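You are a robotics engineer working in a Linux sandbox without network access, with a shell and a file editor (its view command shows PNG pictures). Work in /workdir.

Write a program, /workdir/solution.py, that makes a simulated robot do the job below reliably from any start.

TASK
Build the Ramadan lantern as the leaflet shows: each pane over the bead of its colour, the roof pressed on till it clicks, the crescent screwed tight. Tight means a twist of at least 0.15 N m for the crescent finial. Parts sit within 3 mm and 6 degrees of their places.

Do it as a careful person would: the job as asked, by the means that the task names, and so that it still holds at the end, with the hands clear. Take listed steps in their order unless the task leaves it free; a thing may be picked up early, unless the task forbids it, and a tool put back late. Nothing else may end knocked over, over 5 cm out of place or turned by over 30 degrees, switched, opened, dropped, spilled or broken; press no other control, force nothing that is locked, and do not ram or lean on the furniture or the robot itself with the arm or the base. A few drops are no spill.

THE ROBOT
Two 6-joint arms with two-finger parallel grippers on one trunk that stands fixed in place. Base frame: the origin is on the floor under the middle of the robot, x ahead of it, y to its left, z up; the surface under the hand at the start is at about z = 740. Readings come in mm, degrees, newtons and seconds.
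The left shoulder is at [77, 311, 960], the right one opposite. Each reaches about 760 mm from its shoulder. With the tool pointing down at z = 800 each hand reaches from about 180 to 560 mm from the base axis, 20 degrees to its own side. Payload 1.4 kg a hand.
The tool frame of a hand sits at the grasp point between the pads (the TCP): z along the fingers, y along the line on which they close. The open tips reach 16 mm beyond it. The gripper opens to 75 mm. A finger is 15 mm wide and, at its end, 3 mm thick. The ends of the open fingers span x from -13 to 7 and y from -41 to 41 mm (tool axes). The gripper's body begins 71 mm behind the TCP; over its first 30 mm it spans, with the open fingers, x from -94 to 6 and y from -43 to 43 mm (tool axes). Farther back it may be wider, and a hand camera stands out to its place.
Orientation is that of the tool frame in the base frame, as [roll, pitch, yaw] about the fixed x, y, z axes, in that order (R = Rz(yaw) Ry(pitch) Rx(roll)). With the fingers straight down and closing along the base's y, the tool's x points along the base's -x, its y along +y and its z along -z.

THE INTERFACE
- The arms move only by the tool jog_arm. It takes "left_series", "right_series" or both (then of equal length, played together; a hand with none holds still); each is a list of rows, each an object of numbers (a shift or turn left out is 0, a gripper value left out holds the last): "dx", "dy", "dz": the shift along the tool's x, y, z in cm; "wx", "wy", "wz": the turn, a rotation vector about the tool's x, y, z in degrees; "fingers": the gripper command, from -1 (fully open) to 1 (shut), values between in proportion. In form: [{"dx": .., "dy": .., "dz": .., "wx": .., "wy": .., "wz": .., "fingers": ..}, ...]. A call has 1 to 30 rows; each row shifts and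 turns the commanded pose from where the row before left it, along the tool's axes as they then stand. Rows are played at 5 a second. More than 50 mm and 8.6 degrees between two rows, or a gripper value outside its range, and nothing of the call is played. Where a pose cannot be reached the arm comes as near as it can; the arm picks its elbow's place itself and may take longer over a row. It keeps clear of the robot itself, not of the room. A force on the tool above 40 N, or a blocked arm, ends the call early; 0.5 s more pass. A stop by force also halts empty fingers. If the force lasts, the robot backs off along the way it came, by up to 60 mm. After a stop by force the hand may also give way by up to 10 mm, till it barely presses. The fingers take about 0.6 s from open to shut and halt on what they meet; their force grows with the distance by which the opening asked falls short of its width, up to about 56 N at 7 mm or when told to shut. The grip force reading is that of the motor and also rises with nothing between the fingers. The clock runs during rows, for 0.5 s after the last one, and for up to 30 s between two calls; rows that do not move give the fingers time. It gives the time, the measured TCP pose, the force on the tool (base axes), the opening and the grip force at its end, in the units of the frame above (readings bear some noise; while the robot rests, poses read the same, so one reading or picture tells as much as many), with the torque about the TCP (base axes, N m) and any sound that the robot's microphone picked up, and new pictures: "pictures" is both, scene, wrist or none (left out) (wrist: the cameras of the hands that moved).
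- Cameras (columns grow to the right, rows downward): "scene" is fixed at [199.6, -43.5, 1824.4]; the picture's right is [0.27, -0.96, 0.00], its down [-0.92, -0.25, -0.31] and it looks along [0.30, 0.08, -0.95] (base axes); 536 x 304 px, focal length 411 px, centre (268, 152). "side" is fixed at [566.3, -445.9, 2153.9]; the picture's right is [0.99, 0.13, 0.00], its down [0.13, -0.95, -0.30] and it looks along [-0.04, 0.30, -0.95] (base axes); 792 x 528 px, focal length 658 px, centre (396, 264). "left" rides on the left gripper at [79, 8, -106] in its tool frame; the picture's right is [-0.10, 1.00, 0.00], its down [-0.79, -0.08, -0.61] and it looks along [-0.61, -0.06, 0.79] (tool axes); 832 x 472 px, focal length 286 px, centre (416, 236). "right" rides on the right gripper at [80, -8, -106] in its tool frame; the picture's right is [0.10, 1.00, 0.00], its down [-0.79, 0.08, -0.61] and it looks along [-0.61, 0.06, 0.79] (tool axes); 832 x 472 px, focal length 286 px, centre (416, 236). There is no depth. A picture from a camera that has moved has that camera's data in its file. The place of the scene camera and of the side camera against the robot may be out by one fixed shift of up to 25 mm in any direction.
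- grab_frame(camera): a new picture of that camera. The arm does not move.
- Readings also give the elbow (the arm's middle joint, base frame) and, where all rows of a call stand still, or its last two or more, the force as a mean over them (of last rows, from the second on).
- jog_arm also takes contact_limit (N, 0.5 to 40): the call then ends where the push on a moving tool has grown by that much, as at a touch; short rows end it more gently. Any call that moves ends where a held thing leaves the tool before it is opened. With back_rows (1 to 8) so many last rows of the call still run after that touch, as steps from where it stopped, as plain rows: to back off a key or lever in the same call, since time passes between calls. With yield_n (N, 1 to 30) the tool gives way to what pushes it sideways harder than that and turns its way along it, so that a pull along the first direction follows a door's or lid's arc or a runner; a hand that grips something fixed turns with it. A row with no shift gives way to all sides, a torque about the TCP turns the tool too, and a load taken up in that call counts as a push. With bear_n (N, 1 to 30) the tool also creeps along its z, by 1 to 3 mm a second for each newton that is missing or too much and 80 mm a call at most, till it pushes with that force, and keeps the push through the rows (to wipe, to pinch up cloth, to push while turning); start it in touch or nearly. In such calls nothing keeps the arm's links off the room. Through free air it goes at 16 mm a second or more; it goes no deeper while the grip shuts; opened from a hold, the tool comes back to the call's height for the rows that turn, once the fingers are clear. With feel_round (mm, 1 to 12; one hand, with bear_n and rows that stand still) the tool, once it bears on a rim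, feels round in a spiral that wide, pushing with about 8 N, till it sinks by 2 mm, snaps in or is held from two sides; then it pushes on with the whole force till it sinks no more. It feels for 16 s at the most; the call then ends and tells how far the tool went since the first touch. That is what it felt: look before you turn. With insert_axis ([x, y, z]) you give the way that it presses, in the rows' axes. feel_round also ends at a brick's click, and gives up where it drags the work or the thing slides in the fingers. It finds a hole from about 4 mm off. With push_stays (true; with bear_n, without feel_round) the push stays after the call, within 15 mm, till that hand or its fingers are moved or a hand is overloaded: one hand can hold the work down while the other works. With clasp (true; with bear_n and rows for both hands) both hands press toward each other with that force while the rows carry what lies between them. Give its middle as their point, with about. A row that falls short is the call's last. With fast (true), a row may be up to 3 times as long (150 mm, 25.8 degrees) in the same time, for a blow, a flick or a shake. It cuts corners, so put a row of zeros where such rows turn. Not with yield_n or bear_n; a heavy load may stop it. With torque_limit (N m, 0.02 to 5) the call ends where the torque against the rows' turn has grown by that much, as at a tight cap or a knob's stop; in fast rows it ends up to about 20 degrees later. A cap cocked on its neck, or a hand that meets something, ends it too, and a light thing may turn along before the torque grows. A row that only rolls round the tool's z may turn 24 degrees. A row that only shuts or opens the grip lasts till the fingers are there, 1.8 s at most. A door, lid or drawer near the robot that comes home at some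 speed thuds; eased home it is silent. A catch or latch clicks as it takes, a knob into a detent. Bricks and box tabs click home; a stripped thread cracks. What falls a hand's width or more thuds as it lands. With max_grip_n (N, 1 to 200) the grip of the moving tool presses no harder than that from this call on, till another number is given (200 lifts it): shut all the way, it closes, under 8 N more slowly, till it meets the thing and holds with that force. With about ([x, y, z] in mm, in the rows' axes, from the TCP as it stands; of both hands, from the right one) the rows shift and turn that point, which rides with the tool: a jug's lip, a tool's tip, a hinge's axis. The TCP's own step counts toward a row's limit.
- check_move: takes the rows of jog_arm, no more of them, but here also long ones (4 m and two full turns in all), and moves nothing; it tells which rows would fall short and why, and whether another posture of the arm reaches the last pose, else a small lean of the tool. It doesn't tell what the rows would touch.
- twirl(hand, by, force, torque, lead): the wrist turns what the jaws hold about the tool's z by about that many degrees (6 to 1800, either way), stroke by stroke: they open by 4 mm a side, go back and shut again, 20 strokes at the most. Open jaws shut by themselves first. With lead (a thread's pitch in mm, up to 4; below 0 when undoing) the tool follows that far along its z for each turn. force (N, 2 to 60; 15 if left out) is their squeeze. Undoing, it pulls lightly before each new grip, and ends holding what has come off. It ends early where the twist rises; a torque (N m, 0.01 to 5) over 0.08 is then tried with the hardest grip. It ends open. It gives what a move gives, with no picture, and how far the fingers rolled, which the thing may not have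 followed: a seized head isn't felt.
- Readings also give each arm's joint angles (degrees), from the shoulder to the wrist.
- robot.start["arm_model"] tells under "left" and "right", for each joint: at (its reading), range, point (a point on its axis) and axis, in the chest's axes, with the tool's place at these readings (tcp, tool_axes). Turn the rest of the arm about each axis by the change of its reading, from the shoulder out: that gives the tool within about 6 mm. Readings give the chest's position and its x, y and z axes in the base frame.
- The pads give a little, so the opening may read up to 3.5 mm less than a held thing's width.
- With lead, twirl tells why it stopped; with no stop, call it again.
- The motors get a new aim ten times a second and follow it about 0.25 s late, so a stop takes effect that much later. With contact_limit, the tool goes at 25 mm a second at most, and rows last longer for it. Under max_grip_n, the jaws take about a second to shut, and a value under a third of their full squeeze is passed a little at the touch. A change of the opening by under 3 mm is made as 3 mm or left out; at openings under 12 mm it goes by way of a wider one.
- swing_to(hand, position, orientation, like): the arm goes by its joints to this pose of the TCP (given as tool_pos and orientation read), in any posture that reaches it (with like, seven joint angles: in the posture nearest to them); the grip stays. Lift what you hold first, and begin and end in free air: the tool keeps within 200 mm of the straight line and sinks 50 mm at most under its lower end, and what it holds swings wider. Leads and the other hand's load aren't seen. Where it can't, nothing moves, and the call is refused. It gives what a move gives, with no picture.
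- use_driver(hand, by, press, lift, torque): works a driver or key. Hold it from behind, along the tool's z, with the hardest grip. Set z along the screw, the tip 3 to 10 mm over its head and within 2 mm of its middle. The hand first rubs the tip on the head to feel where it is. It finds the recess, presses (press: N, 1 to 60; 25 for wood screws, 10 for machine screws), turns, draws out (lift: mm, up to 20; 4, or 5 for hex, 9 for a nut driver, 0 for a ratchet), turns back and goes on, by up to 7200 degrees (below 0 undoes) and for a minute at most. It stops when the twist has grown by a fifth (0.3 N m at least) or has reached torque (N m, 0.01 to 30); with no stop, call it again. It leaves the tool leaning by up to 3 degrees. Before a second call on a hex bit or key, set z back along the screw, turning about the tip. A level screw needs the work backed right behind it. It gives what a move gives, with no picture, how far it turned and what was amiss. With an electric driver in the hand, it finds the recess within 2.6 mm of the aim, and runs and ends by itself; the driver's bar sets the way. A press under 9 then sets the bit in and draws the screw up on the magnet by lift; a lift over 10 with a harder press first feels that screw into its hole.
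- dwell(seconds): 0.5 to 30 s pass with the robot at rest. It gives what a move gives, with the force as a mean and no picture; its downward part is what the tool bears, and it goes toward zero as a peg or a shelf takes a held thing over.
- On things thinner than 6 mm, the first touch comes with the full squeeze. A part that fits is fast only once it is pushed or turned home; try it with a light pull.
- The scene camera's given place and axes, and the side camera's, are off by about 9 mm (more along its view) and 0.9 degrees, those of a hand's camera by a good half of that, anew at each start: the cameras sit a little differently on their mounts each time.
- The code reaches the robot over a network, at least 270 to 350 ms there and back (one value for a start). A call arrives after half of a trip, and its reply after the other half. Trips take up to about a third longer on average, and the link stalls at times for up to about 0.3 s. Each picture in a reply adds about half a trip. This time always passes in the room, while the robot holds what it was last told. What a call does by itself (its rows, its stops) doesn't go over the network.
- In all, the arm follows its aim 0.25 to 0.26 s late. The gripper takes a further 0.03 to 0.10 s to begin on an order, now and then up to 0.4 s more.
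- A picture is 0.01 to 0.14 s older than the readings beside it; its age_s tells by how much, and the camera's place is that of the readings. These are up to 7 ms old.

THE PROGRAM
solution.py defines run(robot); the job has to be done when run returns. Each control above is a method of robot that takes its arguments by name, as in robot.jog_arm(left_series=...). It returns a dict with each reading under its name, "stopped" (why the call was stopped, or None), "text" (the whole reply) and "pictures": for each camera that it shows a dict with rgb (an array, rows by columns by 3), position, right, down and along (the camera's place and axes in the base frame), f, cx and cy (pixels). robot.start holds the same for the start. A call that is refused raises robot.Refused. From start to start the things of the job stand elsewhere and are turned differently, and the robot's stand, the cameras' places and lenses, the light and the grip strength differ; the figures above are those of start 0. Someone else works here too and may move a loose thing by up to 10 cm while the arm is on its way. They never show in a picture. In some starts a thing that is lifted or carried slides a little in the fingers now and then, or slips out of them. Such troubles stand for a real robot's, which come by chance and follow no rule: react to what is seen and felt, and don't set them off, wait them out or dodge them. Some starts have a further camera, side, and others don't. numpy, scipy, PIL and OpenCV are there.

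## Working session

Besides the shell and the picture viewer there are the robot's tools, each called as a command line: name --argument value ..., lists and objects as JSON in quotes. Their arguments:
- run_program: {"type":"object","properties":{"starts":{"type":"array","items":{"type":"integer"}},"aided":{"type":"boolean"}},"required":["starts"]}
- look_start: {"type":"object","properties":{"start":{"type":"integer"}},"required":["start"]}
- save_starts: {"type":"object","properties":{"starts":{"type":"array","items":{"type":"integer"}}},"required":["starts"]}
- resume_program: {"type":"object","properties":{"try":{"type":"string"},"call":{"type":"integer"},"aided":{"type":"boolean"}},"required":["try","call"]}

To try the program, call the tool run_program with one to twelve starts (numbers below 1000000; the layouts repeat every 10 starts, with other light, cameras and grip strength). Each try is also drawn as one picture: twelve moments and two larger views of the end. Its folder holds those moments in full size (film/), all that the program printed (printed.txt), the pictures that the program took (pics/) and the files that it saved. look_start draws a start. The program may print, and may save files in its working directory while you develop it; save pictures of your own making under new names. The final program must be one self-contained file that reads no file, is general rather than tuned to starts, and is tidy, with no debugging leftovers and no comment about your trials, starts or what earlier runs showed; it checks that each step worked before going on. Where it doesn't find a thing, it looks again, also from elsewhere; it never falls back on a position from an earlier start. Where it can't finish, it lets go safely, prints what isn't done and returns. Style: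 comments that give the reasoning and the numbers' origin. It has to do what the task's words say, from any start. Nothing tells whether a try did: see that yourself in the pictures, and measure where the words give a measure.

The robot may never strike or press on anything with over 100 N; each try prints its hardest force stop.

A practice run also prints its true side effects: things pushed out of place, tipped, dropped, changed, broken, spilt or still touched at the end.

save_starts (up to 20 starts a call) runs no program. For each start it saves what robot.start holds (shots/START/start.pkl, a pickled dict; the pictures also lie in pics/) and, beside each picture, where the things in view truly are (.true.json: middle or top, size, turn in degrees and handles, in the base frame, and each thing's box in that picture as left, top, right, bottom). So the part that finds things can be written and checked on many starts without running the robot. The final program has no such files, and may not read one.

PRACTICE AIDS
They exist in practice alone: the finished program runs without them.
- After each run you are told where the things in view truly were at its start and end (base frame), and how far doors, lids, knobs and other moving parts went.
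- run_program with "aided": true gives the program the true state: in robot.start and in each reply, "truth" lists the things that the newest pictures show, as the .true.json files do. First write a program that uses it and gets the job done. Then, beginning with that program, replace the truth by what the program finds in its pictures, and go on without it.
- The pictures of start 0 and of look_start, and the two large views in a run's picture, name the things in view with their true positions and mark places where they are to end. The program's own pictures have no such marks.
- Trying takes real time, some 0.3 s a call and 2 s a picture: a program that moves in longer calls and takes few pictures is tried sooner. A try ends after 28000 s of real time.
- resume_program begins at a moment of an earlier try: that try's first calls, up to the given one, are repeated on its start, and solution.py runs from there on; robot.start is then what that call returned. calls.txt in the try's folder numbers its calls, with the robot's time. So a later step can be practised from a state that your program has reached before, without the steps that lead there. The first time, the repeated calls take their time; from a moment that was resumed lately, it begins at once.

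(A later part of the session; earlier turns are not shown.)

```bash
cd /workdir/dev; ls; wc -l src/*; cat src/e_job.py
```

```text
Troof.pkl
Ts.pkl
Ts2.pkl
a1.py
a2.py
a3.py
a4.py
a5.py
base.py
build.sh
cal1.py
cl.py
clean_v10.py
clean_v7.py
crop.py
e1.py
e2.py
e3.py
e4.py
ed.py
ed10.py
ed11.py
ed12.py
ed13.py
ed14.py
ed15.py
ed9.py
ex1.py
ex2.py
ex3.py
ex4.py
ex5.py
f1.py
f10.py
f11.py
f12.py
f13.py
f2.py
f3.py
f4.py
f5.py
f6.py
f7.py
f8.py
f9.py
fin.pkl
finger.pkl
g1.py
g2.py
g3.py
g4.py
g5.py
geo2.py
geo_dome.py
geo_fin.py
geo_finger.py
geo_finger2.py
geo_frame.py
geo_roof.py
h1.py
h10.py
h11.py
h2.py
h3.py
h4.py
h5.py
h6.py
h7.py
h8.py
h9.py
hc.pkl
hc0.pkl
hc1.pkl
hc2.pkl
hc3.pkl
held.pkl
i1.py
i2.py
i3.py
i4.py
i5.py
i6.py
i7.py
i8.py
i9.py
j1.py
j2.py
jam.pkl
k1.py
k2.py
k3.py
kin.py
lg.sh
lib.py
m1.py
m2.py
m3.py
m4.py
m5.py
mc.sh
mock.py
mont.py
n1.py
n2.py
n3.py
n4.py
n5.py
n6.py
n7.py
ov.py
p1.py
p2.py
p3.py
pv.py
q1.py
q10.py
q11.py
q12.py
q2.py
q3.py
q4.py
q5.py
q6.py
q7.py
q8.pkl
q8.py
q9.py
r1.py
r2.py
r3.py
r4.py
r5.py
sc.pkl
sc0.pkl
sc1.pkl
src
src_v1
src_v10
src_v2
src_v3
src_v4
src_v5
src_v6
src_v7
src_v7b
src_v8
src_v9
src_v9a
strip.py
sum.py
t1.py
tools.py
trc.py
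unused.py
vis0.py
x_collect.py
x_d1.py
x_drop.py
x_five.py
x_four.py
x_full.py
x_ho.py
x_jam.py
x_one.py
x_r316.py
x_res.py
x_six.py
x_st.py
x_step.py
x_survey.py
x_three.py
x_two.py
   108 src/a_geometry.py
   280 src/b_shapes.py
   245 src/c_vision.py
   334 src/d_arm.py
  1131 src/e_job.py
  2098 total


# ---------------------------------------------------------------- the parts

ROUND = tuple(range(0, 360, 15))


def stances(shape, height, yaws=(0,), tilts=(0,), rolls=(0,)):
    """Poses of a shape with its middle over the origin, so high above the table."""
    return [shift(0, 0, TABLE + height) @ rz(yaw) @ ry(tilt) @ rz(roll) @ shift(*-shape.middle)
            for yaw in yaws for tilt in tilts for roll in rolls]


@dataclass(eq=False)
class Part:
    shape: Shape
    side: int               # 1 or -1: whether it is looked for on the left or on the right first
    rests: list             # (shape as it shows, stances, doubt): first as it is laid out, then as it may fall
    grips: tuple            # the TCP's height on it, best first
    width: float            # what the fingers read on it
    opening: float
    force: float
    pitches: tuple          # of the tool against its axis, as suit it best; 180 is straight down
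    tilts: tuple            # in which it can be set down
    entry: float            # its foot's height in the lantern where it first has to fit
    sure: float = 0.65      # the least score of a fit that is trusted; the plainer the shape, the more it needs
    bite: float = 9         # how far below that it is surely in
    fence: float = 0        # the height in the lantern that the fingertips must stay above
    slide: float = 0        # from how high above its seat it is guided well enough to slide down by itself
    halt: float = 6         # how high above its seat it may be felt to halt, and still be well in
    turns: tuple = ROUND    # about its axis, that leave it the same
    sides: tuple = ROUND    # from which it can be gripped


# The boards are 12 thick. Loose parts lie on them, beside them or across an edge, so they are sought at half that.
# Openings leave 8 to 12 on each side of a part; forces hold it without marring it, and the roof has to be pressed.
LOOSE = (8, 8, 8, 20, 20, 25)  # the doubt about a part that lies
CANDLE_PART = Part(
    CANDLE, 1,
    [(HELD_UP_CANDLE, stances(CANDLE, 55), (8, 8, 8, 4, 4, 1)),
     (CANDLE, stances(CANDLE, 16, ROUND, (90,)) + stances(CANDLE, 30, ROUND[::2], (65,)), LOOSE)],
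    grips=(76,), width=19.5, opening=44, force=25, pitches=(160,), tilts=(0, 90, -90),
    entry=46, sure=0.72, slide=12, halt=15)
# A pane is taken by the upper corners of its rim, which stand over the posts till it is three quarters in.
PANE_PARTS = {colour: Part(
    pane, 1,
    [(RACKED_PANES[colour], stances(pane, 63, range(0, 180, 12)), (8, 8, 8, 4, 4, 8)),
     (pane, [T for z, tilt in ((8, 90), (30, 65), (48, 35)) for T in stances(pane, z, ROUND, (tilt,), (90,))], LOOSE)],
    grips=(96, 84, 70), width=51, opening=68, force=20, pitches=(155,), tilts=(90, -90, 45, -45),
    entry=POST_TOP, sure=0.6, fence=POST_TOP + 3, slide=78, turns=(0, 180), sides=(90, 270))
    for colour, pane in PANES.items()}
ROOF_PART = Part(
    ROOF, -1,
    [(ROOF, stances(ROOF, 65, range(0, 60, 8)), (15, 15, 15, 8, 8, 8)),
     (ROOF, stances(ROOF, 32, ROUND, (118,), (0, 30)), LOOSE)],
    grips=(58,), width=46.5, opening=70, force=200, pitches=(165,), tilts=(0, 118, -118),
    entry=POST_TOP, bite=5, halt=8, turns=ROUND[::4])
DOME_PART = Part(
    DOME, -1,
    [(DOME, stances(DOME, 29) + stances(DOME, 29, ROUND[::3], (21,)), (8, 8, 8, 12, 12, 1)),
     (DOME, stances(DOME, 31, ROUND[::2], (86, 140)) + stances(DOME, 27, tilts=(180,)), (8, 8, 8, 20, 20, 1))],
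    grips=(19,), width=55.5, opening=75, force=25, pitches=(150,), tilts=(0, 86, -86),
    entry=ROOF_SEAT + STUD_TIP)
FINIAL_PART = Part(
    FINIAL, -1,
    [(FINIAL, stances(FINIAL, 15, range(0, 360, 20), (90, 112), (0, 55, 90, 125)), LOOSE),
     (FINIAL, stances(FINIAL, 33, ROUND[:12:2]), LOOSE)],
    grips=(8,), width=23.6, opening=46, force=40, pitches=(110, 250), tilts=(0, 90, -90),
    entry=ROOF_SEAT + STUD_TIP)


# ---------------------------------------------------------------- the job

CLUTTER = TABLE + 130  # nothing that is laid out stands higher than the frame's posts
RAILS = TABLE + 32     # the top of the panes' rack
# Where the left arm looks for things; the right arm's places mirror them. The table stands between two walls,
# so none of them takes the wrist farther out than the hands are at the start.
STATIONS = ((490, 330), (520, 400), (500, 150), (320, 220), (350, 380), (590, 300), (420, 0), (230, 200))
# Here, with one face toward the left shoulder, that arm reaches all six faces and both arms reach the crescent.
WORKPLACE = shift(303, 18, TABLE) @ rz(40)
MEETING = np.array([370, 0, TABLE + 240])  # where one hand passes a pane to the other, above all that stands about
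LIFT, HOVER = 35, 20  # clear of the rack's slots, which are 20 deep; and over the place where a part enters
SECOND_AIMS = ((0, 0), (0, 0), (1.6, 0), (-1.6, 0), (0, 1.4), (0, -1.4), (3, 0), (-3, 0))


def outlook(target, distance, azimuth, elevation):
    """The tool pose whose camera sees a point from so far, in the part of its picture that the fingers leave free."""
    return shift(*target) @ rz(azimuth) @ ry(90 + elevation) @ shift(0, 0, -distance) @ ry(17) @ shift(-80, 0, 106)


def higher(T, rise):
    return shift(0, 0, rise) @ T


def end_over(part, pose):
    return pose @ about(part.shape.middle, ry(180))


def top_end(view, part, pose, known=None):
    """Which end is the top: a pane's higher one, or where a candle's wick shows. Returns a score and that pose."""
    def merit(T):
        if part.fence or T[2, 2] < -0.9:
            return T[2, 2]
        wick = view.fit(WICK, T, 1.5, (0.5, 0.5, 0.5, 0.2, 0.2, 0.2))
        return (wick.score if wick.count else 0.45) + (0 if known is None else 0.15 * T[:3, 2] @ known[:3, 2])

    return max(((merit(T), T) for T in (pose, end_over(part, pose))), key=lambda entry: entry[0])


def candle_likeness(view, pose):
    """Any pale strip has a candle's outline, and any pale disc that of its end; so its wick and side have to show."""
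    slant = abs(wrap(angle(pose[:3, 2], apply(pose, CANDLE.middle) - view.camera[:3, 3]), 180))
    return min(1, (top_end(view, CANDLE_PART, pose)[0] + 0.25) / 0.8) * min(1, slant / 22)


class Job:
    def __init__(self, robot):
        self.left, self.right = Arm(robot, 'left'), Arm(robot, 'right')
        self.arm = self.right            # the one at work; the other is parked, unless it holds out a pane
        self.lantern = copy.copy(FRAME)  # grows as parts are put on
        self.top = POST_TOP
        self.frame = None                # where the lantern stands
        self.stand = 0                   # counts its moves
        self.beads = np.zeros((3, 3))    # how often each pair of faces showed each colour
        self.last_place = None           # where the part in work was last known to be
        self.dice = np.random.default_rng(0)
        self.spilt = set()               # the kinds of which one may have fallen
        self.tried = []                  # the tool's poses in which it has reached for the part in work
        self.doubts = 0                  # how many tries have failed with the present grip on it
        self.neighbours = []             # (shape, pose) of what stands near a fallen part
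        self.slot = self.rack = None     # the poses of a pane that stood in the rack, and of the rack itself

    # -- getting about

    def raised(self, T, height):
        """T with hand and load above a height, drawn back and tipped as far as the arm needs to reach that."""
        arm, points = self.arm, self.arm.points()
        if apply(T, points)[:, 2].min() > height:
            return T
        outward, q, ways = unit([*(T[:2, 3] - arm.base[:2]), 0]), arm.joints_of(T)[0], []
        for eased in (1, 0.85, 0.7, 0.4):  # a wrist near its limits is straightened on the way
            start = axes(*arm.pose_of(q * [1, 1, 1, 1, eased, eased])[:3, :3].T, T[:3, 3])
            for back, tip in itertools.product((0, 40, 80, 130), (0, 10, -15, 20, -30, 30, 45)):
                way = shift(*-outward * back) @ about(T[:3, 3], turn(*np.cross(outward, UP) * tip)) @ start
                ways.append(higher(way, height - apply(way, points)[:, 2].min()))
                if arm.room(ways[-1]) > 4:
                    return ways[-1]
        return max(ways, key=arm.room)

    def travel(self, target, **options):
        """Goes up, across and down to a pose."""
        height = CLUTTER
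        if self.frame is not None:
            line = np.linspace(self.arm.tool[:2, 3], target[:2, 3], 20)
            if np.linalg.norm(line - self.frame[:2, 3], axis=1).min() < 220:  # the hand reaches 130 about its TCP
                height = max(height, TABLE + self.top)
        arm, width = self.arm, options.get('width')
        start = self.raised(arm.tool, height + 18)
        if width is not None and abs(width - arm.width) > 3 and not np.array_equal(start, arm.tool):
            arm.go(start)  # down among the things the fingers keep their opening, or they might catch one
        arm.go(start, self.raised(target, height + 18), target, **options)

    def park(self):
        self.travel(shift(260, 1.2 * self.arm.base[1], 1030) @ ry(160))

    @property
    def other(self):
        return self.right if self.arm is self.left else self.left

    def use(self, arm):
        """Changes arms. Each sees the lantern up to 2 cm from where the other does, so the new one looks for itself."""
        if arm is not self.arm:
            self.park()
            self.arm = arm
            if self.frame is not None:
                self.get_bearings()

    @contextlib.contextmanager
    def other_at_work(self):
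        """Lends the work to the other arm for a few moves."""
        self.arm = self.other
        try:
            yield
        finally:
            self.arm = self.other

    def gap(self, T, points=BULK):
        """How near the hand's body at T, and further points of the tool, come to the lantern and the neighbours."""
        gaps = [np.inf]
        for shape, pose in self.neighbours + [(self.lantern, self.frame)] * (self.frame is not None):
            seen = inverse(pose) @ T
            if norm((T - pose)[:2, 3]) < 300:
                gaps += [shape.gaps(apply(seen, points)).min(), BODY.gaps(apply(inverse(seen), shape.points())).min()]
        return min(gaps)

    def off_rails(self, points):
        """How near some points come to the rack. Heights are seen to 5 mm, and what lies on the rails is to pass."""
        return np.inf if self.rack is None else RACK.gaps(apply(inverse(self.rack), points + 5 * UP)).min()

    def view(self):
        """The newest picture of the work; a part in the fingers is measured in it."""
        arm, view = self.arm, self.arm.view()
        if arm.part:
            self.measure_load(view)
            view.blockers.append((arm.part.shape, arm.tool @ arm.held))
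        return view

    def measure_load(self, view):
        """Finds the part in the fingers. It may have slid down, or swung about the line of the grip."""
        arm, tool, dice = self.arm, self.arm.tool, np.random.default_rng(0)

        def fit(T):
            return view.fit(arm.part.shape, T, 4, (2, 1.5, 2, 2, 5, 3), pivot=inverse(T) @ tool)

        best = first = fit(tool @ arm.gripped)
        if first.score < min(0.93, arm.hold_score - 0.04):
            scatter = (3, 0, 3, 0, 8, 0) if first.score > 0.4 else (8, 0, 8, 0, 12, 0)
            fits = [fit(higher(tool @ step(dice.normal(0, 1, 6) * scatter) @ arm.gripped, -slid))
                    for slid in (-5, 0, 6, 12, 18) * 12]
            found = best_fit(f for f in fits if f.count > 0.8 * first.count)
            if found.score > max(0.5, first.score + 0.03):
                arm.gripped = inverse(tool) @ found.pose
                best = fit(found.pose)
            arm.hold_score = max(best.score, 0.6)
        if best.score > 0.5:
            arm.held = inverse(tool) @ best.pose
        arm.load_seen = best.score > 0.35
        log('held', best.score, best.count, best is first, amounts(arm.held @ inverse(arm.gripped)))

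    def look_at(self, point, distance, azimuth=0.0, elevation=55):
        """Takes a picture of a point, as nearly from the side asked as reach and the things about allow."""
        arm, points = self.arm, self.arm.points()
        changes = sorted(itertools.product((0, 30, 60, 100, 150), (0, -12, 12, -24, 24, 35), (0, 0.3, 0.6, 1)),
                         key=lambda change: change[0] / 60 + abs(change[1]) / 12 + change[2] * (abs(azimuth) + 1) / 20)
        for farther, steeper, less in changes:
            bearing = heading(point - arm.base) + azimuth * (1 - less)
            T = outlook(point, distance + farther, bearing, elevation + steeper)
            if arm.part:  # the load fills the picture's middle
                T = T @ shift(0, 0.4 * distance * arm.left, 0)
            if arm.room(T) > 6 and apply(T, points)[:, 2].min() > CLUTTER + 10 and self.gap(T, points) > 30:
                self.travel(T, width=None if arm.part else 6, pictures='wrist')
                return self.view()
        return None

    # -- the frame

    def level(self, T):
        """A seen pose of the lantern stood upright on the table. Its top, where the work is, keeps its place."""
        return shift(*apply(T, self.top * UP)[:2], TABLE) @ rz(heading(T[:, 0]))

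    def find_lantern(self, view, guess, radius=120):
        """The lantern in a picture: at the guess, or else wherever it has been moved within the radius."""
        fit = view.refit(self.lantern, guess, (8, 8, 8, 2, 2, 3), good=0.72, tries=4)
        if fit.score < 0.72 or fit.count < 100:
< truncated lines 434-1016 >
...      rise = self.release(part, seat, arm.held)[1]
        end = place @ shift(0, 0, rise)
        if (arm.tool @ arm.held)[2, 3] - end[2, 3] > 10:
            arm.go(end @ shift(0, 0, 5) @ inverse(arm.held), pace=0.25)
        short = arm.sink(arm.held[:3, 3], end[:3, 3])
        log('down', short, amounts(inverse(end) @ arm.tool @ arm.held))
        # The roof rests on its catches, and a candle held askew binds in its cup till it is let go.
        # A pane that has strayed sideways is beside its grooves.
        if short > max(6, part.halt - rise) or norm((end - arm.tool @ arm.held)[:2, 3]) > 6:
            arm.go(higher(end, part.entry - seat[2, 3] + 10) @ inverse(arm.held), pace=0.3)
            self.doubts += 1
            raise Failed('it stuck on its way down')
        if part is ROOF_PART:
            self.press_home()
        self.last_place = self.frame[:2, 3]
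        arm.let_go(part.opening)
        # A hand that came from the side leaves that way; the others go straight up.
        back = arm.tool @ shift(0, 0, -45)
        arm.go(back if arm.tool[2, 2] > -0.6 and arm.room(back) > 0 else higher(arm.tool, 30), pace=0.4)

    def press_home(self):
        """Presses the roof on, ever harder, till it is heard to click; the robot stops itself at 40 N."""
        arm = self.arm
        foot = arm.held[:3, 3]
        for force in range(6, 40, 4):
            clicked = self.clicked()
            arm.press(foot, -force * UP)
            log('press', force, apply(arm.tool, foot), arm.reply[arm.side + '_ft_force'], arm.heard)
            if clicked:
                break
        arm.press(foot, ZERO)
        if not self.clicked():
            arm.go(higher(arm.tool, 20), pace=0.3)
            raise Failed('it did not click')

    def clicked(self):
        return any(sound in self.arm.heard for sound in ('snap', 'click'))

    def push_down(self, seat, rise):
        """Pushes a pane that hangs in its grooves home with the shut fingertips."""
        arm, top = self.arm, self.frame @ seat @ shift(0, 0, PANE_HEIGHT)
        T = max((top @ rz(side) @ ry(pitch) @ shift(0, 0, -16) for side in (90, 270) for pitch in range(150, 211, 10)),
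                key=lambda T: min(arm.ease(T), arm.ease(higher(T, rise + 20)), self.gap(T)) + 20 * -T[2, 2])
        self.travel(higher(T, rise + 20), width=0)
        arm.sink(16 * UP, top[:3, 3])
        arm.go(higher(T, rise + 20), pace=0.4)

    def inspect(self, part, seat, azimuth=0.0):
        """Looks at a seat from the side. Returns the part's pose in the lantern, or None if it is not there."""
        # The roof hides the posts' tops, so the frame's foot has to be in its picture too.
        middle = apply(self.frame, 85 * UP) if part is ROOF_PART else apply(self.frame @ seat, part.shape.middle)
        facing = wrap(heading((self.frame @ seat)[:, 1]) - heading(middle - self.arm.base), 180)
        azimuth += 0.6 * facing if part.fence else 0
        elevation, farther = 55 if seat[2, 3] < ROOF_SEAT else 30, 50 * (part is ROOF_PART)
        yaws = range(0, 180, 20) if part is FINIAL_PART else (0,)
        rises = (0, -6, 6, 14, 24, *range(34, 85 if part.fence else 0, 10))  # a pane may hang high in its grooves
        bare, self.lantern = self.lantern, self.lantern.joined(part.shape, seat, edges=False)
        try:
            for more, distance in ((0, 220), (30, 260), (-30, 260)):
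                view = self.look_at(middle, distance + farther, azimuth + more, elevation)
                frame = self.find_lantern(view, self.frame).pose if view else None
                if frame is None:
                    self.seek_lantern()
                    continue
                view.blockers.append((bare, frame))
                starts = [frame @ higher(seat, rise) @ rz(yaw) for rise in rises for yaw in yaws]
                fit = best_fit(view.fit(part.shape, T, 3, (1, 1, 4, 1, 1, 2 + 2 * len(yaws))) for T in starts)
                log('inspect', fit.score, fit.count, '' if fit.pose is None else (round(float(view.share(part.shape, fit.pose)), 2),
                    amounts(inverse(frame @ seat) @ fit.pose)))
                if fit.score > 0.5 and view.share(part.shape, fit.pose) > 0.3:
                    error = amounts(inverse(frame @ seat) @ fit.pose)
                    if not part.fence or (error[2] > -5 and abs(error[5]) < 4.5):  # else it stands beside its grooves
                        return inverse(frame) @ fit.pose
            return None
        finally:
            self.lantern = bare

    def seated(self, part, seat):
        """Whether pictures show the part down in its seat. If so, it counts as part of the lantern from now on."""
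        self.top = max(self.top, seat[2, 3] + 2 * part.shape.middle[2])
        for azimuth in (0, 20, -20, 40):
            found = self.inspect(part, seat, azimuth)
            if found is None:
                return False
            rise = found[2, 3] - seat[2, 3]
            # A picture gives heights to 3 mm, so a second look that shows little more than that is let pass.
            if rise < (6 if azimuth else 3.5) or part is FINIAL_PART:  # that one is still to be turned
                if part is not FINIAL_PART:
                    self.lantern = self.lantern.joined(part.shape, seat, edges=part in (ROOF_PART, DOME_PART))
                return True
            if part.fence:
                with self.retrying('pushing the pane home'):
                    self.push_down(seat, rise)
        raise Lost('it stays too high')

    @contextlib.contextmanager
    def retrying(self, what):
        """Catches a failed try and backs the hand off, ready for the next one."""
        try:
            yield
        except Failed as trouble:
            print(f'{what}: {trouble}; trying again')
            with contextlib.suppress(Failed):
                for arm in (self.left, self.right):
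                    if arm.part and not arm.still_holds():
                        self.last_place, self.neighbours = arm.tool[:2, 3], []
                self.arm.go(higher(self.arm.tool, 30), pace=0.4)
            if norm(self.other.tool[:2, 3] - MEETING[:2]) < 180:  # a pane was being passed
                for _ in range(2):
                    with contextlib.suppress(Failed):
                        self.park()
                    self.arm, self.neighbours = self.other, []

    def fetch(self, part, seats):
        """Takes one step toward holding a part so that it suits a seat.

        Once it does, this returns the number of the first such seat, and that seat as the part will be turned in it.
        """
        if self.top == POST_TOP and self.astray()[0] > 45:
            self.bring_frame()
        if self.other.part:
            self.use(self.other)
        if not self.arm.part:
            pose = self.hunt(part)
            tries = sum(norm(T[:3, 3] - apply(pose, part.shape.middle)) < 70 for T in self.tried)
            if self.drags(part, pose) and (tries >= 2 or self.plan(part, pose, seats[-1], {})[1] is None):
                self.drag(part, pose)
                return None
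            suited = (seat for seat in seats[:-1] if self.plan(part, pose, seat, {})[0] > 0)
            self.take(part, pose, next(suited, seats[-1]))
        for choice, seat in enumerate(seats):
            merit, turned = self.best_turn(part, seat, self.arm.held)
            log('turn', merit, choice)
            if merit >= 1 and self.doubts < 3:
                return choice, turned
        (self.hand_over if part.fence else self.lay_aside)(seats[-1])
        return None

    def mount(self, part, seats):
        """Puts a part in the first of the seats that suits, till a picture shows it there; that seat is struck off."""
        self.last_place, self.neighbours, self.tried, aim = None, [], [], None
        for _ in range(14):
            with self.retrying(part.shape.name):
                # If it left the fingers over the lantern and no picture has told yet, it may well be in its seat.
                if not aim or self.arm.part or norm(self.last_place - self.frame[:2, 3]) > 80:
                    aim = None
                    aim = self.fetch(part, seats)
                    if not aim:
                        continue
                    self.arm.heard = ''
                    self.put(part, aim[1])
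                if self.seated(part, aim[1]):
                    del seats[aim[0]]
                    return
                aim = None
                raise Failed('it is not in its place')
        raise Lost('it could not be put in its place')

    # -- the crescent

    def screw(self, finial):
        """Turns the crescent down its thread by half turns, then tightens it. finial is its pose in the lantern."""
        arm, centre, tilt = self.arm, apply(self.frame, NUT_GRIP * UP), 0
        ahead = heading(centre - arm.base)

        def grip(azimuth, rise=0.0):
            # Leaning by 13 degrees keeps the wrist in reach all the way round; higher up it has to lean more.
            return shift(*centre + rise * UP) @ rz(ahead) @ ry(-tilt) @ rz(azimuth) @ ry(167 - 0.3 * max(rise, 0))

        def sweep(end, rise=0.0):
            start = wrap(heading(arm.tool[:, 1]) - 90 - ahead)
            return [grip(azimuth, rise) for azimuth in np.linspace(start, end, 7)[1:]]

        tilt = np.clip(4 - arm.room(grip(90)), 0, 8)  # far out, the pads have to take up a slant
        self.travel(grip(0, 68), width=50, pictures='wrist')
        for rise in (30, 0):
            centre = apply(self.follow_lantern(self.view()), NUT_GRIP * UP)
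            arm.go(grip(0, arm.tool[2, 3] - centre[2]), grip(0, rise), pace=0.36, pictures='wrist')
        # The fingers take the nut on both sides of the crescent's plate.
        azimuth = wrap(heading((self.frame @ finial)[:, 0]) - ahead, 180)
        try:
            for _ in range(24):
                azimuth += 180 * (azimuth < -75)
                arm.hold(width=50)
                arm.go(*sweep(azimuth))
                arm.settle(ZERO, centre, 1.2)
                arm.hold(width=0, max_grip_n=40)
                if abs(arm.width - FINIAL_PART.width) > 4:
                    raise Failed('the fingers missed the nut')
                snug = arm.go(*sweep(-90, -3), torque_limit=0.15)
                log('stroke', snug, arm.width, arm.reply[arm.side + '_wrist_torque'], arm.reply[arm.side + '_ft_force'], arm.tool[:3, 3] - centre)
                if snug and self.tighten(centre):
                    return
                azimuth = wrap(heading(arm.tool[:, 1]) - 90 - ahead)
            raise Failed('it did not get tight')
        finally:
            arm.let_go(50)
            arm.go(*sweep(0), grip(0, 68), pace=0.7)

    def tighten(self, centre):
        """Turns on in small steps till the twist reads twice what is asked, as friction is in the reading too.

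        The twist grows by 0.017 N m a degree, and the whole lantern turns along from 0.45 N m on.
        """
        arm, twists = self.arm, [0.0]
        for _ in range(14):
            aim = about(centre, rz(-2)) @ arm.aim
            if abs(arm.joints_of(aim)[0][5]) > JOINT_SPANS[5]:
                break
            arm.play(arm.bridge(arm.joints_of(aim)[0], 3), max_grip_n=200)
            twists.append(arm.reply[arm.side + '_wrist_torque'][2])
            if min(twists[-2:]) > 0.32 or (len(twists) > 4 and max(twists) < 0.11):  # tight, or it was a false stop
                break
        log('twists', twists)
        arm.press(ZERO, ZERO)
        return sorted(twists)[-2:][0] > 0.24

    def screw_tight(self):
        """Screws the crescent on with the nearer arm, till it is tight and a picture shows it down on the dome."""
        tight = False
        for _ in range(6):
            with self.retrying('screwing the crescent'):
                own, others = (norm(self.frame[:3, 3] - arm.base) for arm in (self.arm, self.other))
                self.use(self.other if others < own - 25 else self.arm)
                finial = self.inspect(FINIAL_PART, shift(0, 0, FINIAL_SEAT))
                if tight and finial is not None and finial[2, 3] < FINIAL_SEAT + 3:
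                    return
                tight = False
                if finial is None:
                    self.mount(FINIAL_PART, [shift(0, 0, FINIAL_START)])
                    continue
                self.screw(finial)
                tight = True
        raise Lost('it could not be screwed tight')

    # -- the leaflet

    def build(self, todo):
        """Works through the leaflet, striking each step off the list as it is done."""
        for arm in (self.right, self.left):
            arm.find_camera()
        self.use(self.left)
        for _ in range(3):
            with self.retrying('setting up the frame'):
                faces = self.set_up_frame()
                break
        else:
            raise Lost('the frame could not be set up')
        for colour, face in faces.items():
            for half in (0, 180):
                self.lantern = self.lantern.joined(bead(colour), rz(60 * face + half), edges=False)
        steps = [(CANDLE_PART, [shift(0, 0, FLOOR)]),
                 *((PANE_PARTS[colour], [rz(60 * face + half) @ shift(0, PANE_APOTHEM, FLOOR) for half in (0, 180)])
                   for colour, face in faces.items()),
                 (ROOF_PART, [shift(0, 0, ROOF_SEAT)]), (DOME_PART, [shift(0, 0, DOME_SEAT)]),
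                 (FINIAL_PART, [shift(0, 0, FINIAL_START)])]
        put_off = set()
        while steps:
            part, seats = steps.pop(0)
            seats.sort(key=lambda seat: (self.frame @ seat)[0, 3])
            try:
                while seats:
                    self.mount(part, seats)
                    todo.remove(part.shape.name)
            except Lost as trouble:
                if not part.fence or part in put_off:
                    raise
                # The panes' order is free, and one that has fallen among the others is easier to get after them.
                print(f'{part.shape.name}: {trouble}; coming back to it after the other panes')
                put_off.add(part)
                steps.insert(-3, (part, seats))
                self.clear_away()
        self.screw_tight()
        todo.remove('screwing')

    def clear_away(self):
        """Sets down whatever is still held and takes the hand away."""
        with contextlib.suppress(Failed):
            if self.other.part:
                self.use(self.other)
            if self.arm.part:
                self.lay_aside(shift(0, 0, FLOOR))
        with contextlib.suppress(Failed):
            self.park()


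def run(robot):
    job = Job(robot)
    todo = ['candle', *(f'{colour} pane' for colour in GLASS for _ in range(2)), 'roof', 'dome', 'finial', 'screwing']
    try:
        job.build(todo)
        print('The lantern is built.')
    except (Failed, Lost) as trouble:
        print(f'Stopped, as {trouble}. Not done: {", ".join(todo)}.')
    job.clear_away()
```

```bash
cd /workdir/dev; cat src/d_arm.py
```

```text
# ---------------------------------------------------------------- one arm

# Link sizes from robot.start["arm_model"]: the shoulder stands 20 off the first axis, the forearm is
# bent by 13.76 degrees, and the TCP lies 44.5 beside the last axis.
SHOULDER_OUT, UPPER_ARM, FOREARM, FOREARM_BEND, WRIST, HAND, TCP_ASIDE = 20, 264, 252.2, 13.76, 74, 166.1, 44.5
JOINT_MIDDLES, JOINT_SPANS = np.array([0, 30, 0, 0, 0, 0]), np.array([120, 88, 165, 88, 88, 118])
# Friction leaves each joint about this far behind its command (degrees, command less reading at rest).
FRICTION = np.array([0.22, 0.52, 0.46, 0.33, 0.28, 0.26])
STIFFNESS = np.array([80, 80, 80, 10, 10, 10])  # N m per radian, from the force and the lag when pressing
WRIST_POINT = np.array([-TCP_ASIDE, 0, -HAND])
OPEN = 75.0
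# The corners of the gripper's body, from the task, and of the camera's housing.
BULK = np.array([*itertools.product((-94, -44, 6), (-43, 0, 43), (-71, -101)),
                 *apply(shift(80, 0, -106) @ ry(-37.6), list(itertools.product((-24, 24), (-32, 0, 32), (-30, 4))))])


PAD = np.array([(-7, 0, 15), (5, 0, 15), (0, 0, 8), (0, 0, 0)])  # points between the pads, from the tips to the TCP


def fingers(width):
    """Points on both fingers: first the eight corners of their tips, then some along their slanting edges."""
    outline = [(6, 0, 16), (-8, 0, 16), (6, 3, 16), (-8, 3, 16)]
    for z in range(-8, -60, -10):
        outline += [(0.66 * z - 18, 4, z), (9, 3, z), (9, 3 - 0.3 * z, z)]
    return np.array([(x, side * (y + width / 2), z) for x, y, z in outline for side in (1, -1)])


def swept(narrow, wide):
    """Points that fill the space in which the fingers' ends move between two openings."""
    return np.array([(x, side * y, z) for z in (16, 9, 2, -5) for x in np.linspace(0.66 * z - 18, 6, 5)
                     for y in np.linspace(narrow / 2, wide / 2 + 3, 4) for side in (1, -1)])


def off_stand(T):
    """How far the hand at T is ahead of the bound at which check_move begins to warn of the robot's body."""
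    x, _, z = apply(T, BULK).T
    return (x + np.maximum(z - 900, 0)).min() - 150


class Arm:
    """Moves one hand by its true pose.

    Joints here are heading, shoulder, elbow, wrist pitch, wrist yaw and roll, with the same signs for both arms.
    """

    def __init__(self, robot, side):
        self.robot, self.side = robot, side
        self.left = 1 if side == 'left' else -1
        self.base = np.array([60.6, 300.0 * self.left, 960.0])
        right, along = unit([-0.0975 * self.left, 0.995, 0]), unit([-0.609, -0.0597 * self.left, 0.791])
        self.mount = axes(right, np.cross(along, right), along, [79.5, 8 * self.left, -106.5])
        self.errors = np.zeros(9)                   # see flex()
        self.lag = np.array([-FRICTION, FRICTION])  # command less reading after a turn backward, and forward
        self.sightings, self.casts = [], []
        self.part = None                            # what it holds
        self.gripped = self.held = None             # that part's pose in the tool's axes: as expected, and as last seen
        self.hold_score = 1.0                       # how well the expected one has fitted
        self.load_seen = True                       # whether the last picture showed it
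        self.heard = ''
        self.read(robot.start)
        self.aim = self.reading

    # -- kinematics

    def pose_of(self, q):
        T = shift(*self.base) @ rz(q[0]) @ shift(SHOULDER_OUT) @ ry(q[1]) @ shift(0, 0, UPPER_ARM)
        T = T @ ry(q[2] - FOREARM_BEND) @ shift(0, 0, FOREARM) @ ry(q[3] + FOREARM_BEND) @ shift(0, 0, WRIST)
        return T @ rx(-q[4]) @ rz(q[5]) @ shift(TCP_ASIDE, 0, HAND)

    def joints_of(self, T):
        """The joints for a tool pose, and by how much the arm could stretch farther."""
        wrist = apply(T, WRIST_POINT) - self.base
        local = rz(-heading(wrist)) @ T
        yaw = math.degrees(math.asin(clamp(local[1, 2])))
        pitch = math.atan2(local[0, 2], local[2, 2]) % (2 * math.pi)
        out = math.hypot(*wrist[:2]) - SHOULDER_OUT - WRIST * math.sin(pitch)
        up = wrist[2] - WRIST * math.cos(pitch)
        bend = math.acos(clamp((out ** 2 + up ** 2 - UPPER_ARM ** 2 - FOREARM ** 2) / (2 * UPPER_ARM * FOREARM)))
        lean = math.atan2(out, up) - math.atan2(FOREARM * math.sin(bend), UPPER_ARM + FOREARM * math.cos(bend))
        shoulder, elbow, pitch = math.degrees(lean), math.degrees(bend) + FOREARM_BEND, math.degrees(pitch)
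        roll = heading((rx(yaw) @ ry(-pitch) @ local)[:, 0])
        q = np.array([heading(wrist), shoulder, elbow, pitch - shoulder - elbow, yaw, roll])
        return q, UPPER_ARM + FOREARM - math.hypot(out, up)

    def flex(self, q, errors):
        """True less read joints: an offset each, and a give that grows with gravity's lever."""
        upper, fore, hand = np.sin(np.radians([q[1], q[1] + q[2] - FOREARM_BEND, q[1] + q[2] + q[3]]))
        levers = np.array([0.6 * upper + 0.45 * fore + 0.15 * hand, 0.75 * fore + 0.25 * hand, hand])
        return errors[:6] + np.array([0, *errors[6:] * (levers - 0.6), 0, 0])

    def true_pose(self, q, errors=None):
        return self.pose_of(q + self.flex(q, self.errors if errors is None else errors))

    def joints_for(self, T):
        """What the joints read when the tool truly stands at T."""
        q = self.joints_of(T)[0]
        return q - self.flex(q - self.flex(q, self.errors), self.errors)

    def room(self, T):
        """What is left at a true pose to the nearest limit: mm of stretch, degrees of a joint or mm to the stand."""
        q, stretch = self.joints_of(T)
        return min(stretch - 4, (JOINT_SPANS - abs(q - self.flex(q, self.errors) - JOINT_MIDDLES)).min(), off_stand(T))

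    def ease(self, T):
        """How well a pose suits the arm; below zero it is out of reach."""
        room = self.room(T)
        return room if room < 2 else min(room, 20) * (1 - abs(self.joints_of(T)[0][4:]).sum() / 500)

    def jacobian(self, point, q):
        """How a point given in the tool's axes moves, in mm for a degree of each joint."""
        return np.transpose([apply(self.true_pose(q + half), point) - apply(self.true_pose(q - half), point)
                             for half in np.eye(6) / 2])

    def big_joints(self, point, offset, q):
        """The step of the three big joints that moves a point of the tool by an offset."""
        rates = self.jacobian(point, q)[:, :3]
        return np.r_[np.linalg.solve(rates.T @ rates + np.eye(3), rates.T @ offset), 0, 0, 0]

    def nearest(self, T):
        """The joint readings for a true pose. Where a joint cannot go that far, the TCP still keeps its place."""
        q, spans = self.joints_for(T), JOINT_SPANS - 1.0  # a degree is left for the lead on friction
        low, high = JOINT_MIDDLES - spans, JOINT_MIDDLES + spans
        low[2] = FOREARM_BEND + 12  # short of the stretched elbow, where the arm's own solver falters
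        if (np.clip(q, low, high) != q).any():
            for _ in range(5):
                q = np.clip(q, low, high)
                q += self.big_joints(ZERO, (T - self.true_pose(q))[:3, 3], q)
        return np.clip(q, low, high)

    @property
    def tool(self):
        return self.true_pose(self.q)

    @property
    def command(self):
        return self.joints_of(self.aim)[0]

    # -- talking to the robot

    def read(self, reply):
        roll, pitch, yaw = reply[self.side + '_orientation']
        self.reply = reply
        self.reading = shift(*reply[self.side + '_tool_pos']) @ rz(yaw) @ ry(pitch) @ rx(roll)
        self.q = self.joints_of(self.reading)[0]  # finer than the joint readings, which are rounded
        self.width = reply[self.side + '_width']
        self.heard += ' '.join(line for line in reply['text'].splitlines() if 'heard' in line)

    def regain_aim(self):
        """Rows are steps from the commanded pose, so after a mishap that is set anew to where the hand rests."""
        place, turned, joints = (self.reply[self.side + key] for key in ('_tool_pos', '_orientation', '_joint angles'))
        with contextlib.suppress(self.robot.Refused):
            self.read(self.robot.swing_to(hand=self.side, position=place, orientation=turned, like=joints))

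    def play(self, commands, width=None, **options):
        """Sends joint commands as rows, 30 to a call. Returns whether a limit given in the options ended them."""
        for first in range(0, len(commands), 30):
            rows, aim = [], self.aim
            for pose in map(self.pose_of, commands[first:first + 30]):
                x = amounts(inverse(aim) @ pose) / [10, 10, 10, 1, 1, 1]
                rows.append(dict(zip(('dx', 'dy', 'dz', 'wx', 'wy', 'wz'), map(float, x))))
                aim = pose
            if width is not None:
                rows[0]['fingers'] = 1 - 2 * float(width) / OPEN
            sent = {name: value for name, value in options.items() if first + 30 >= len(commands) or name != 'pictures'}
            try:
                self.read(self.robot.jog_arm(**{self.side + '_series': rows}, **sent))
            except self.robot.Refused as refusal:
                raise Failed(str(refusal)) from refusal
            self.aim = aim
            trouble = self.reply['stopped'] or ('out of reach' in self.reply['text'] and 'the arm fell short')
            if trouble:
                self.aim = self.reading
                if 'amount asked' in trouble:
                    return True
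                self.regain_aim()
                raise Failed(trouble)
            if self.part and self.width < self.part.width - 8:
                raise Failed('it slipped out of the fingers')
        return False

    def bridge(self, command, least=1):
        """Rows from the present command to this one; a row takes 50 mm and 8.6 degrees at most."""
        x = amounts(inverse(self.aim) @ self.pose_of(command))
        return list(np.linspace(self.command, command, 1 + least + int(max(norm(x[:3]) / 40, norm(x[3:]) / 7)))[1:])

    def follow(self, path, pace=1.0, **options):
        """Runs through a fine list of joint readings, leading each joint by its lag."""
        path = np.array([self.q, *path])
        poses = [self.pose_of(q) for q in path]
        moves = np.array([amounts(inverse(a) @ b) for a, b in zip(poses, poses[1:])])
        # A row is filled to about three quarters; the rest is left for the lead.
        cost = np.maximum(np.linalg.norm(moves[:, :3], axis=1) / 34, np.linalg.norm(moves[:, 3:], axis=1) / 6.5)
        along = np.r_[0, np.cumsum(cost / pace + 1e-6)]
        # Slower rows at both ends keep the soft arm from swinging.
        speeds = np.r_[0.45, np.ones(max(0, math.ceil(along[-1] - 0.75))), 0.3]
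        times = np.r_[0, np.cumsum(speeds)] / speeds.sum() * along[-1]
        rows = np.array([np.interp(times, along, joint) for joint in path.T]).T
        lead, commands, aim = np.clip(self.command - self.q, *self.lag), [], self.aim
        for before, after in zip(rows, rows[1:]):
            lead = np.where(abs(after - before) > 0.02, np.where(after > before, *self.lag[::-1]), lead)
            commands += self.bridge(after + lead)
            self.aim = self.pose_of(commands[-1])
        self.aim = aim
        stopped = self.play(commands + commands[-1:] * ('pictures' in options), **options)
        # A picture is older than its readings, so the arm has to be at rest; nearly stretched, it creeps for a second.
        if 'pictures' in options and (self.q[2] < 45 or abs(self.command - self.q).max() > 1.3):
            self.play([self.command] * 2, pictures='wrist')
        if not stopped and pace > 0.35:  # slower moves may end in touch; the others tell how far gravity drags
            missed = np.where(np.ptp(path, axis=0) > 1.5, path[-1] - self.q, 0)
            self.lag += 0.3 * np.clip(missed, -0.6, 0.6)
        return stopped

    def go(self, *targets, **options):
        """Straight lines through true tool poses; the wrist turns by its joints, so it never winds up."""
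        path, q, points = [], self.q, self.points()
        for target in targets:
            if self.room(target) < -1:
                raise Failed('a pose is out of reach')
            start, end = self.true_pose(q), self.joints_for(target)
            lows = [apply(T, points)[:, 2].min() for T in (start, target)]
            for f in np.linspace(0, 1, 13)[1:-1]:
                T = self.true_pose(q + f * (end - q))
                T[:3, 3] = (start + f * (target - start))[:3, 3]
                # As the hand turns, none of its corners may dip or swing toward the stand.
                T[2, 3] += max(0, np.interp(f, (0, 1), lows) - apply(T, points)[:, 2].min())
                T[0, 3] += max(0, -1 - off_stand(T))
                path.append(self.nearest(T))
            path.append(end)
            q = end
        return self.follow(path, **options)

    def hold(self, **options):
        self.play([self.command], **options)

    def nudge(self, point, offset):
        """Moves a point of the tool a few mm by the three big joints alone, as the wrist's float in their friction.

        The step counts from the readings, so against something firm it builds up little force.
        """
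        move = self.big_joints(point, offset, self.q)
        turning, way = abs(move) > 0.05, (move > 0).astype(int)
        aim = self.q + move
        self.play(self.bridge(np.where(turning, aim + self.lag[way, range(6)], self.command), 2))
        self.lag[way, range(6)] += np.where(turning, 0.45 * np.clip(aim - self.q, -0.5, 0.5), 0)
        self.lag = self.lag.mean(0) + np.outer([-1, 1], np.clip((self.lag[1] - self.lag[0]) / 2, 0.08, 0.9))

    def settle(self, point, target, within=0.7):
        """Brings a point of the tool onto a target in free air; its height matters less."""
        for _ in range(6):
            error = target - apply(self.tool, point)
            error[2] -= np.clip(error[2], -1, 1)
            if norm(error) < within:
                return
            self.nudge(point, error)

    def sink(self, point, target):
        """Lowers a point of the tool in steps, steering it over the target. Returns how far above that it ends."""
        lag, gaps = self.lag.copy(), []
        for _ in range(16):
            error = target - apply(self.tool, point)
            gaps.append(-error[2])
            if gaps[-1] < 0.8 or (len(gaps) > 3 and gaps[-4] - gaps[-1] < 1.2):
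                break
            self.nudge(point, np.clip(error - 0.5 * UP, [-2, -2, -3], 2))
        self.lag = lag  # what was learnt in touch does not hold in free air
        return gaps[-1]

    def press(self, point, force):
        """Builds up a force at a point of the tool by commanding each joint as far ahead as its spring needs."""
        torque = np.degrees(self.jacobian(point, self.q)).T @ force / 1000
        self.play(self.bridge(self.q + self.lag.mean(0) + np.degrees(torque / STIFFNESS), 3))

    def let_go(self, width):
        self.part = None
        self.hold(width=width)

    def still_holds(self):
        """Gives the fingers time to shut. If the part is gone they open again, as they may have caught it by a stud."""
        self.read(self.robot.dwell(seconds=1.5))
        if self.width < self.part.width - 8:
            self.let_go(self.part.opening)
        return bool(self.part)

    def points(self):
        """Points all round the hand and its load, in the tool's axes."""
        load = apply(self.held, self.part.shape.marks[::4, 0]) if self.part else ZERO[None]
        return np.r_[BULK, fingers(OPEN), load]

    # -- the hand's camera

    def view(self):
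        """The newest picture from where the hand stands, taking one if the last reply had none."""
        if self.side not in (self.reply.get('pictures') or {}):
            self.reply['pictures'] = self.robot.grab_frame(camera=self.side)['pictures']
        picture = self.reply['pictures'][self.side]
        self.casts.append(colour_cast(picture['rgb']))
        view = View(picture, self.tool @ self.mount, np.median(self.casts, axis=0))
        view.blockers.append((hand_shape(self.width), self.tool))
        return view

    def find_camera(self):
        """The camera sits up to a centimetre off its given place; the fingers in its picture tell where."""
        for width in (50, 30, None):
            view, hand = self.view(), hand_shape(self.width)
            view.blockers = []
            starts = [shift(x, y, z) for x in (-4, 4) for y in (-5, 0, 5) for z in (-5, 5)]
            fit = best_fit(view.fit(hand, self.tool @ s, 8, (6, 6, 6, 0.4, 0.4, 0.4), solid=False) for s in starts)
            if fit.score > 0.7:
                self.mount = inverse(fit.pose) @ view.camera
                return
            self.hold(width=width)
        print(f'The {self.side} fingers do not show clearly; going by the given place of their camera.')

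    def calibrate(self, seen, info, group):
        """Refits the joints' errors with one more sighting of the frame, which stands level on the table.

        seen is its pose against the camera; sightings of one group show it at the same place.
        """
        noise = np.linalg.inv(info + 1e-6 * np.eye(6)) + np.diag([1, 1, 1, 0.06, 0.06, 0.06])
        self.sightings.append((self.q, self.mount @ seen, np.linalg.cholesky(np.linalg.inv(noise)).T, group))
        places = {g: self.true_pose(q) @ T for q, T, _, g in self.sightings}

        def misfit(x):
            out = [x[:9] / [0.5, 2, 2, 2.5, 2.5, 2.5, 1.5, 1.5, 1.5]]  # the task gives 2 to 6 degrees in all
            for q, T, weight, g in self.sightings:
                dx, dy, yaw = x[9:].reshape(-1, 3)[list(places).index(g)]
                level = shift(places[g][0, 3] + dx, places[g][1, 3] + dy, TABLE) @ rz(heading(places[g][:, 0]) + yaw)
                out.append(weight @ amounts(inverse(level) @ self.true_pose(q, x[:9]) @ T))
            return np.concatenate(out)

        self.errors = least_squares(misfit, np.r_[self.errors, np.zeros(3 * len(places))], loss='soft_l1',
                                    f_scale=2, ftol=1e-3).x[:9]
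```

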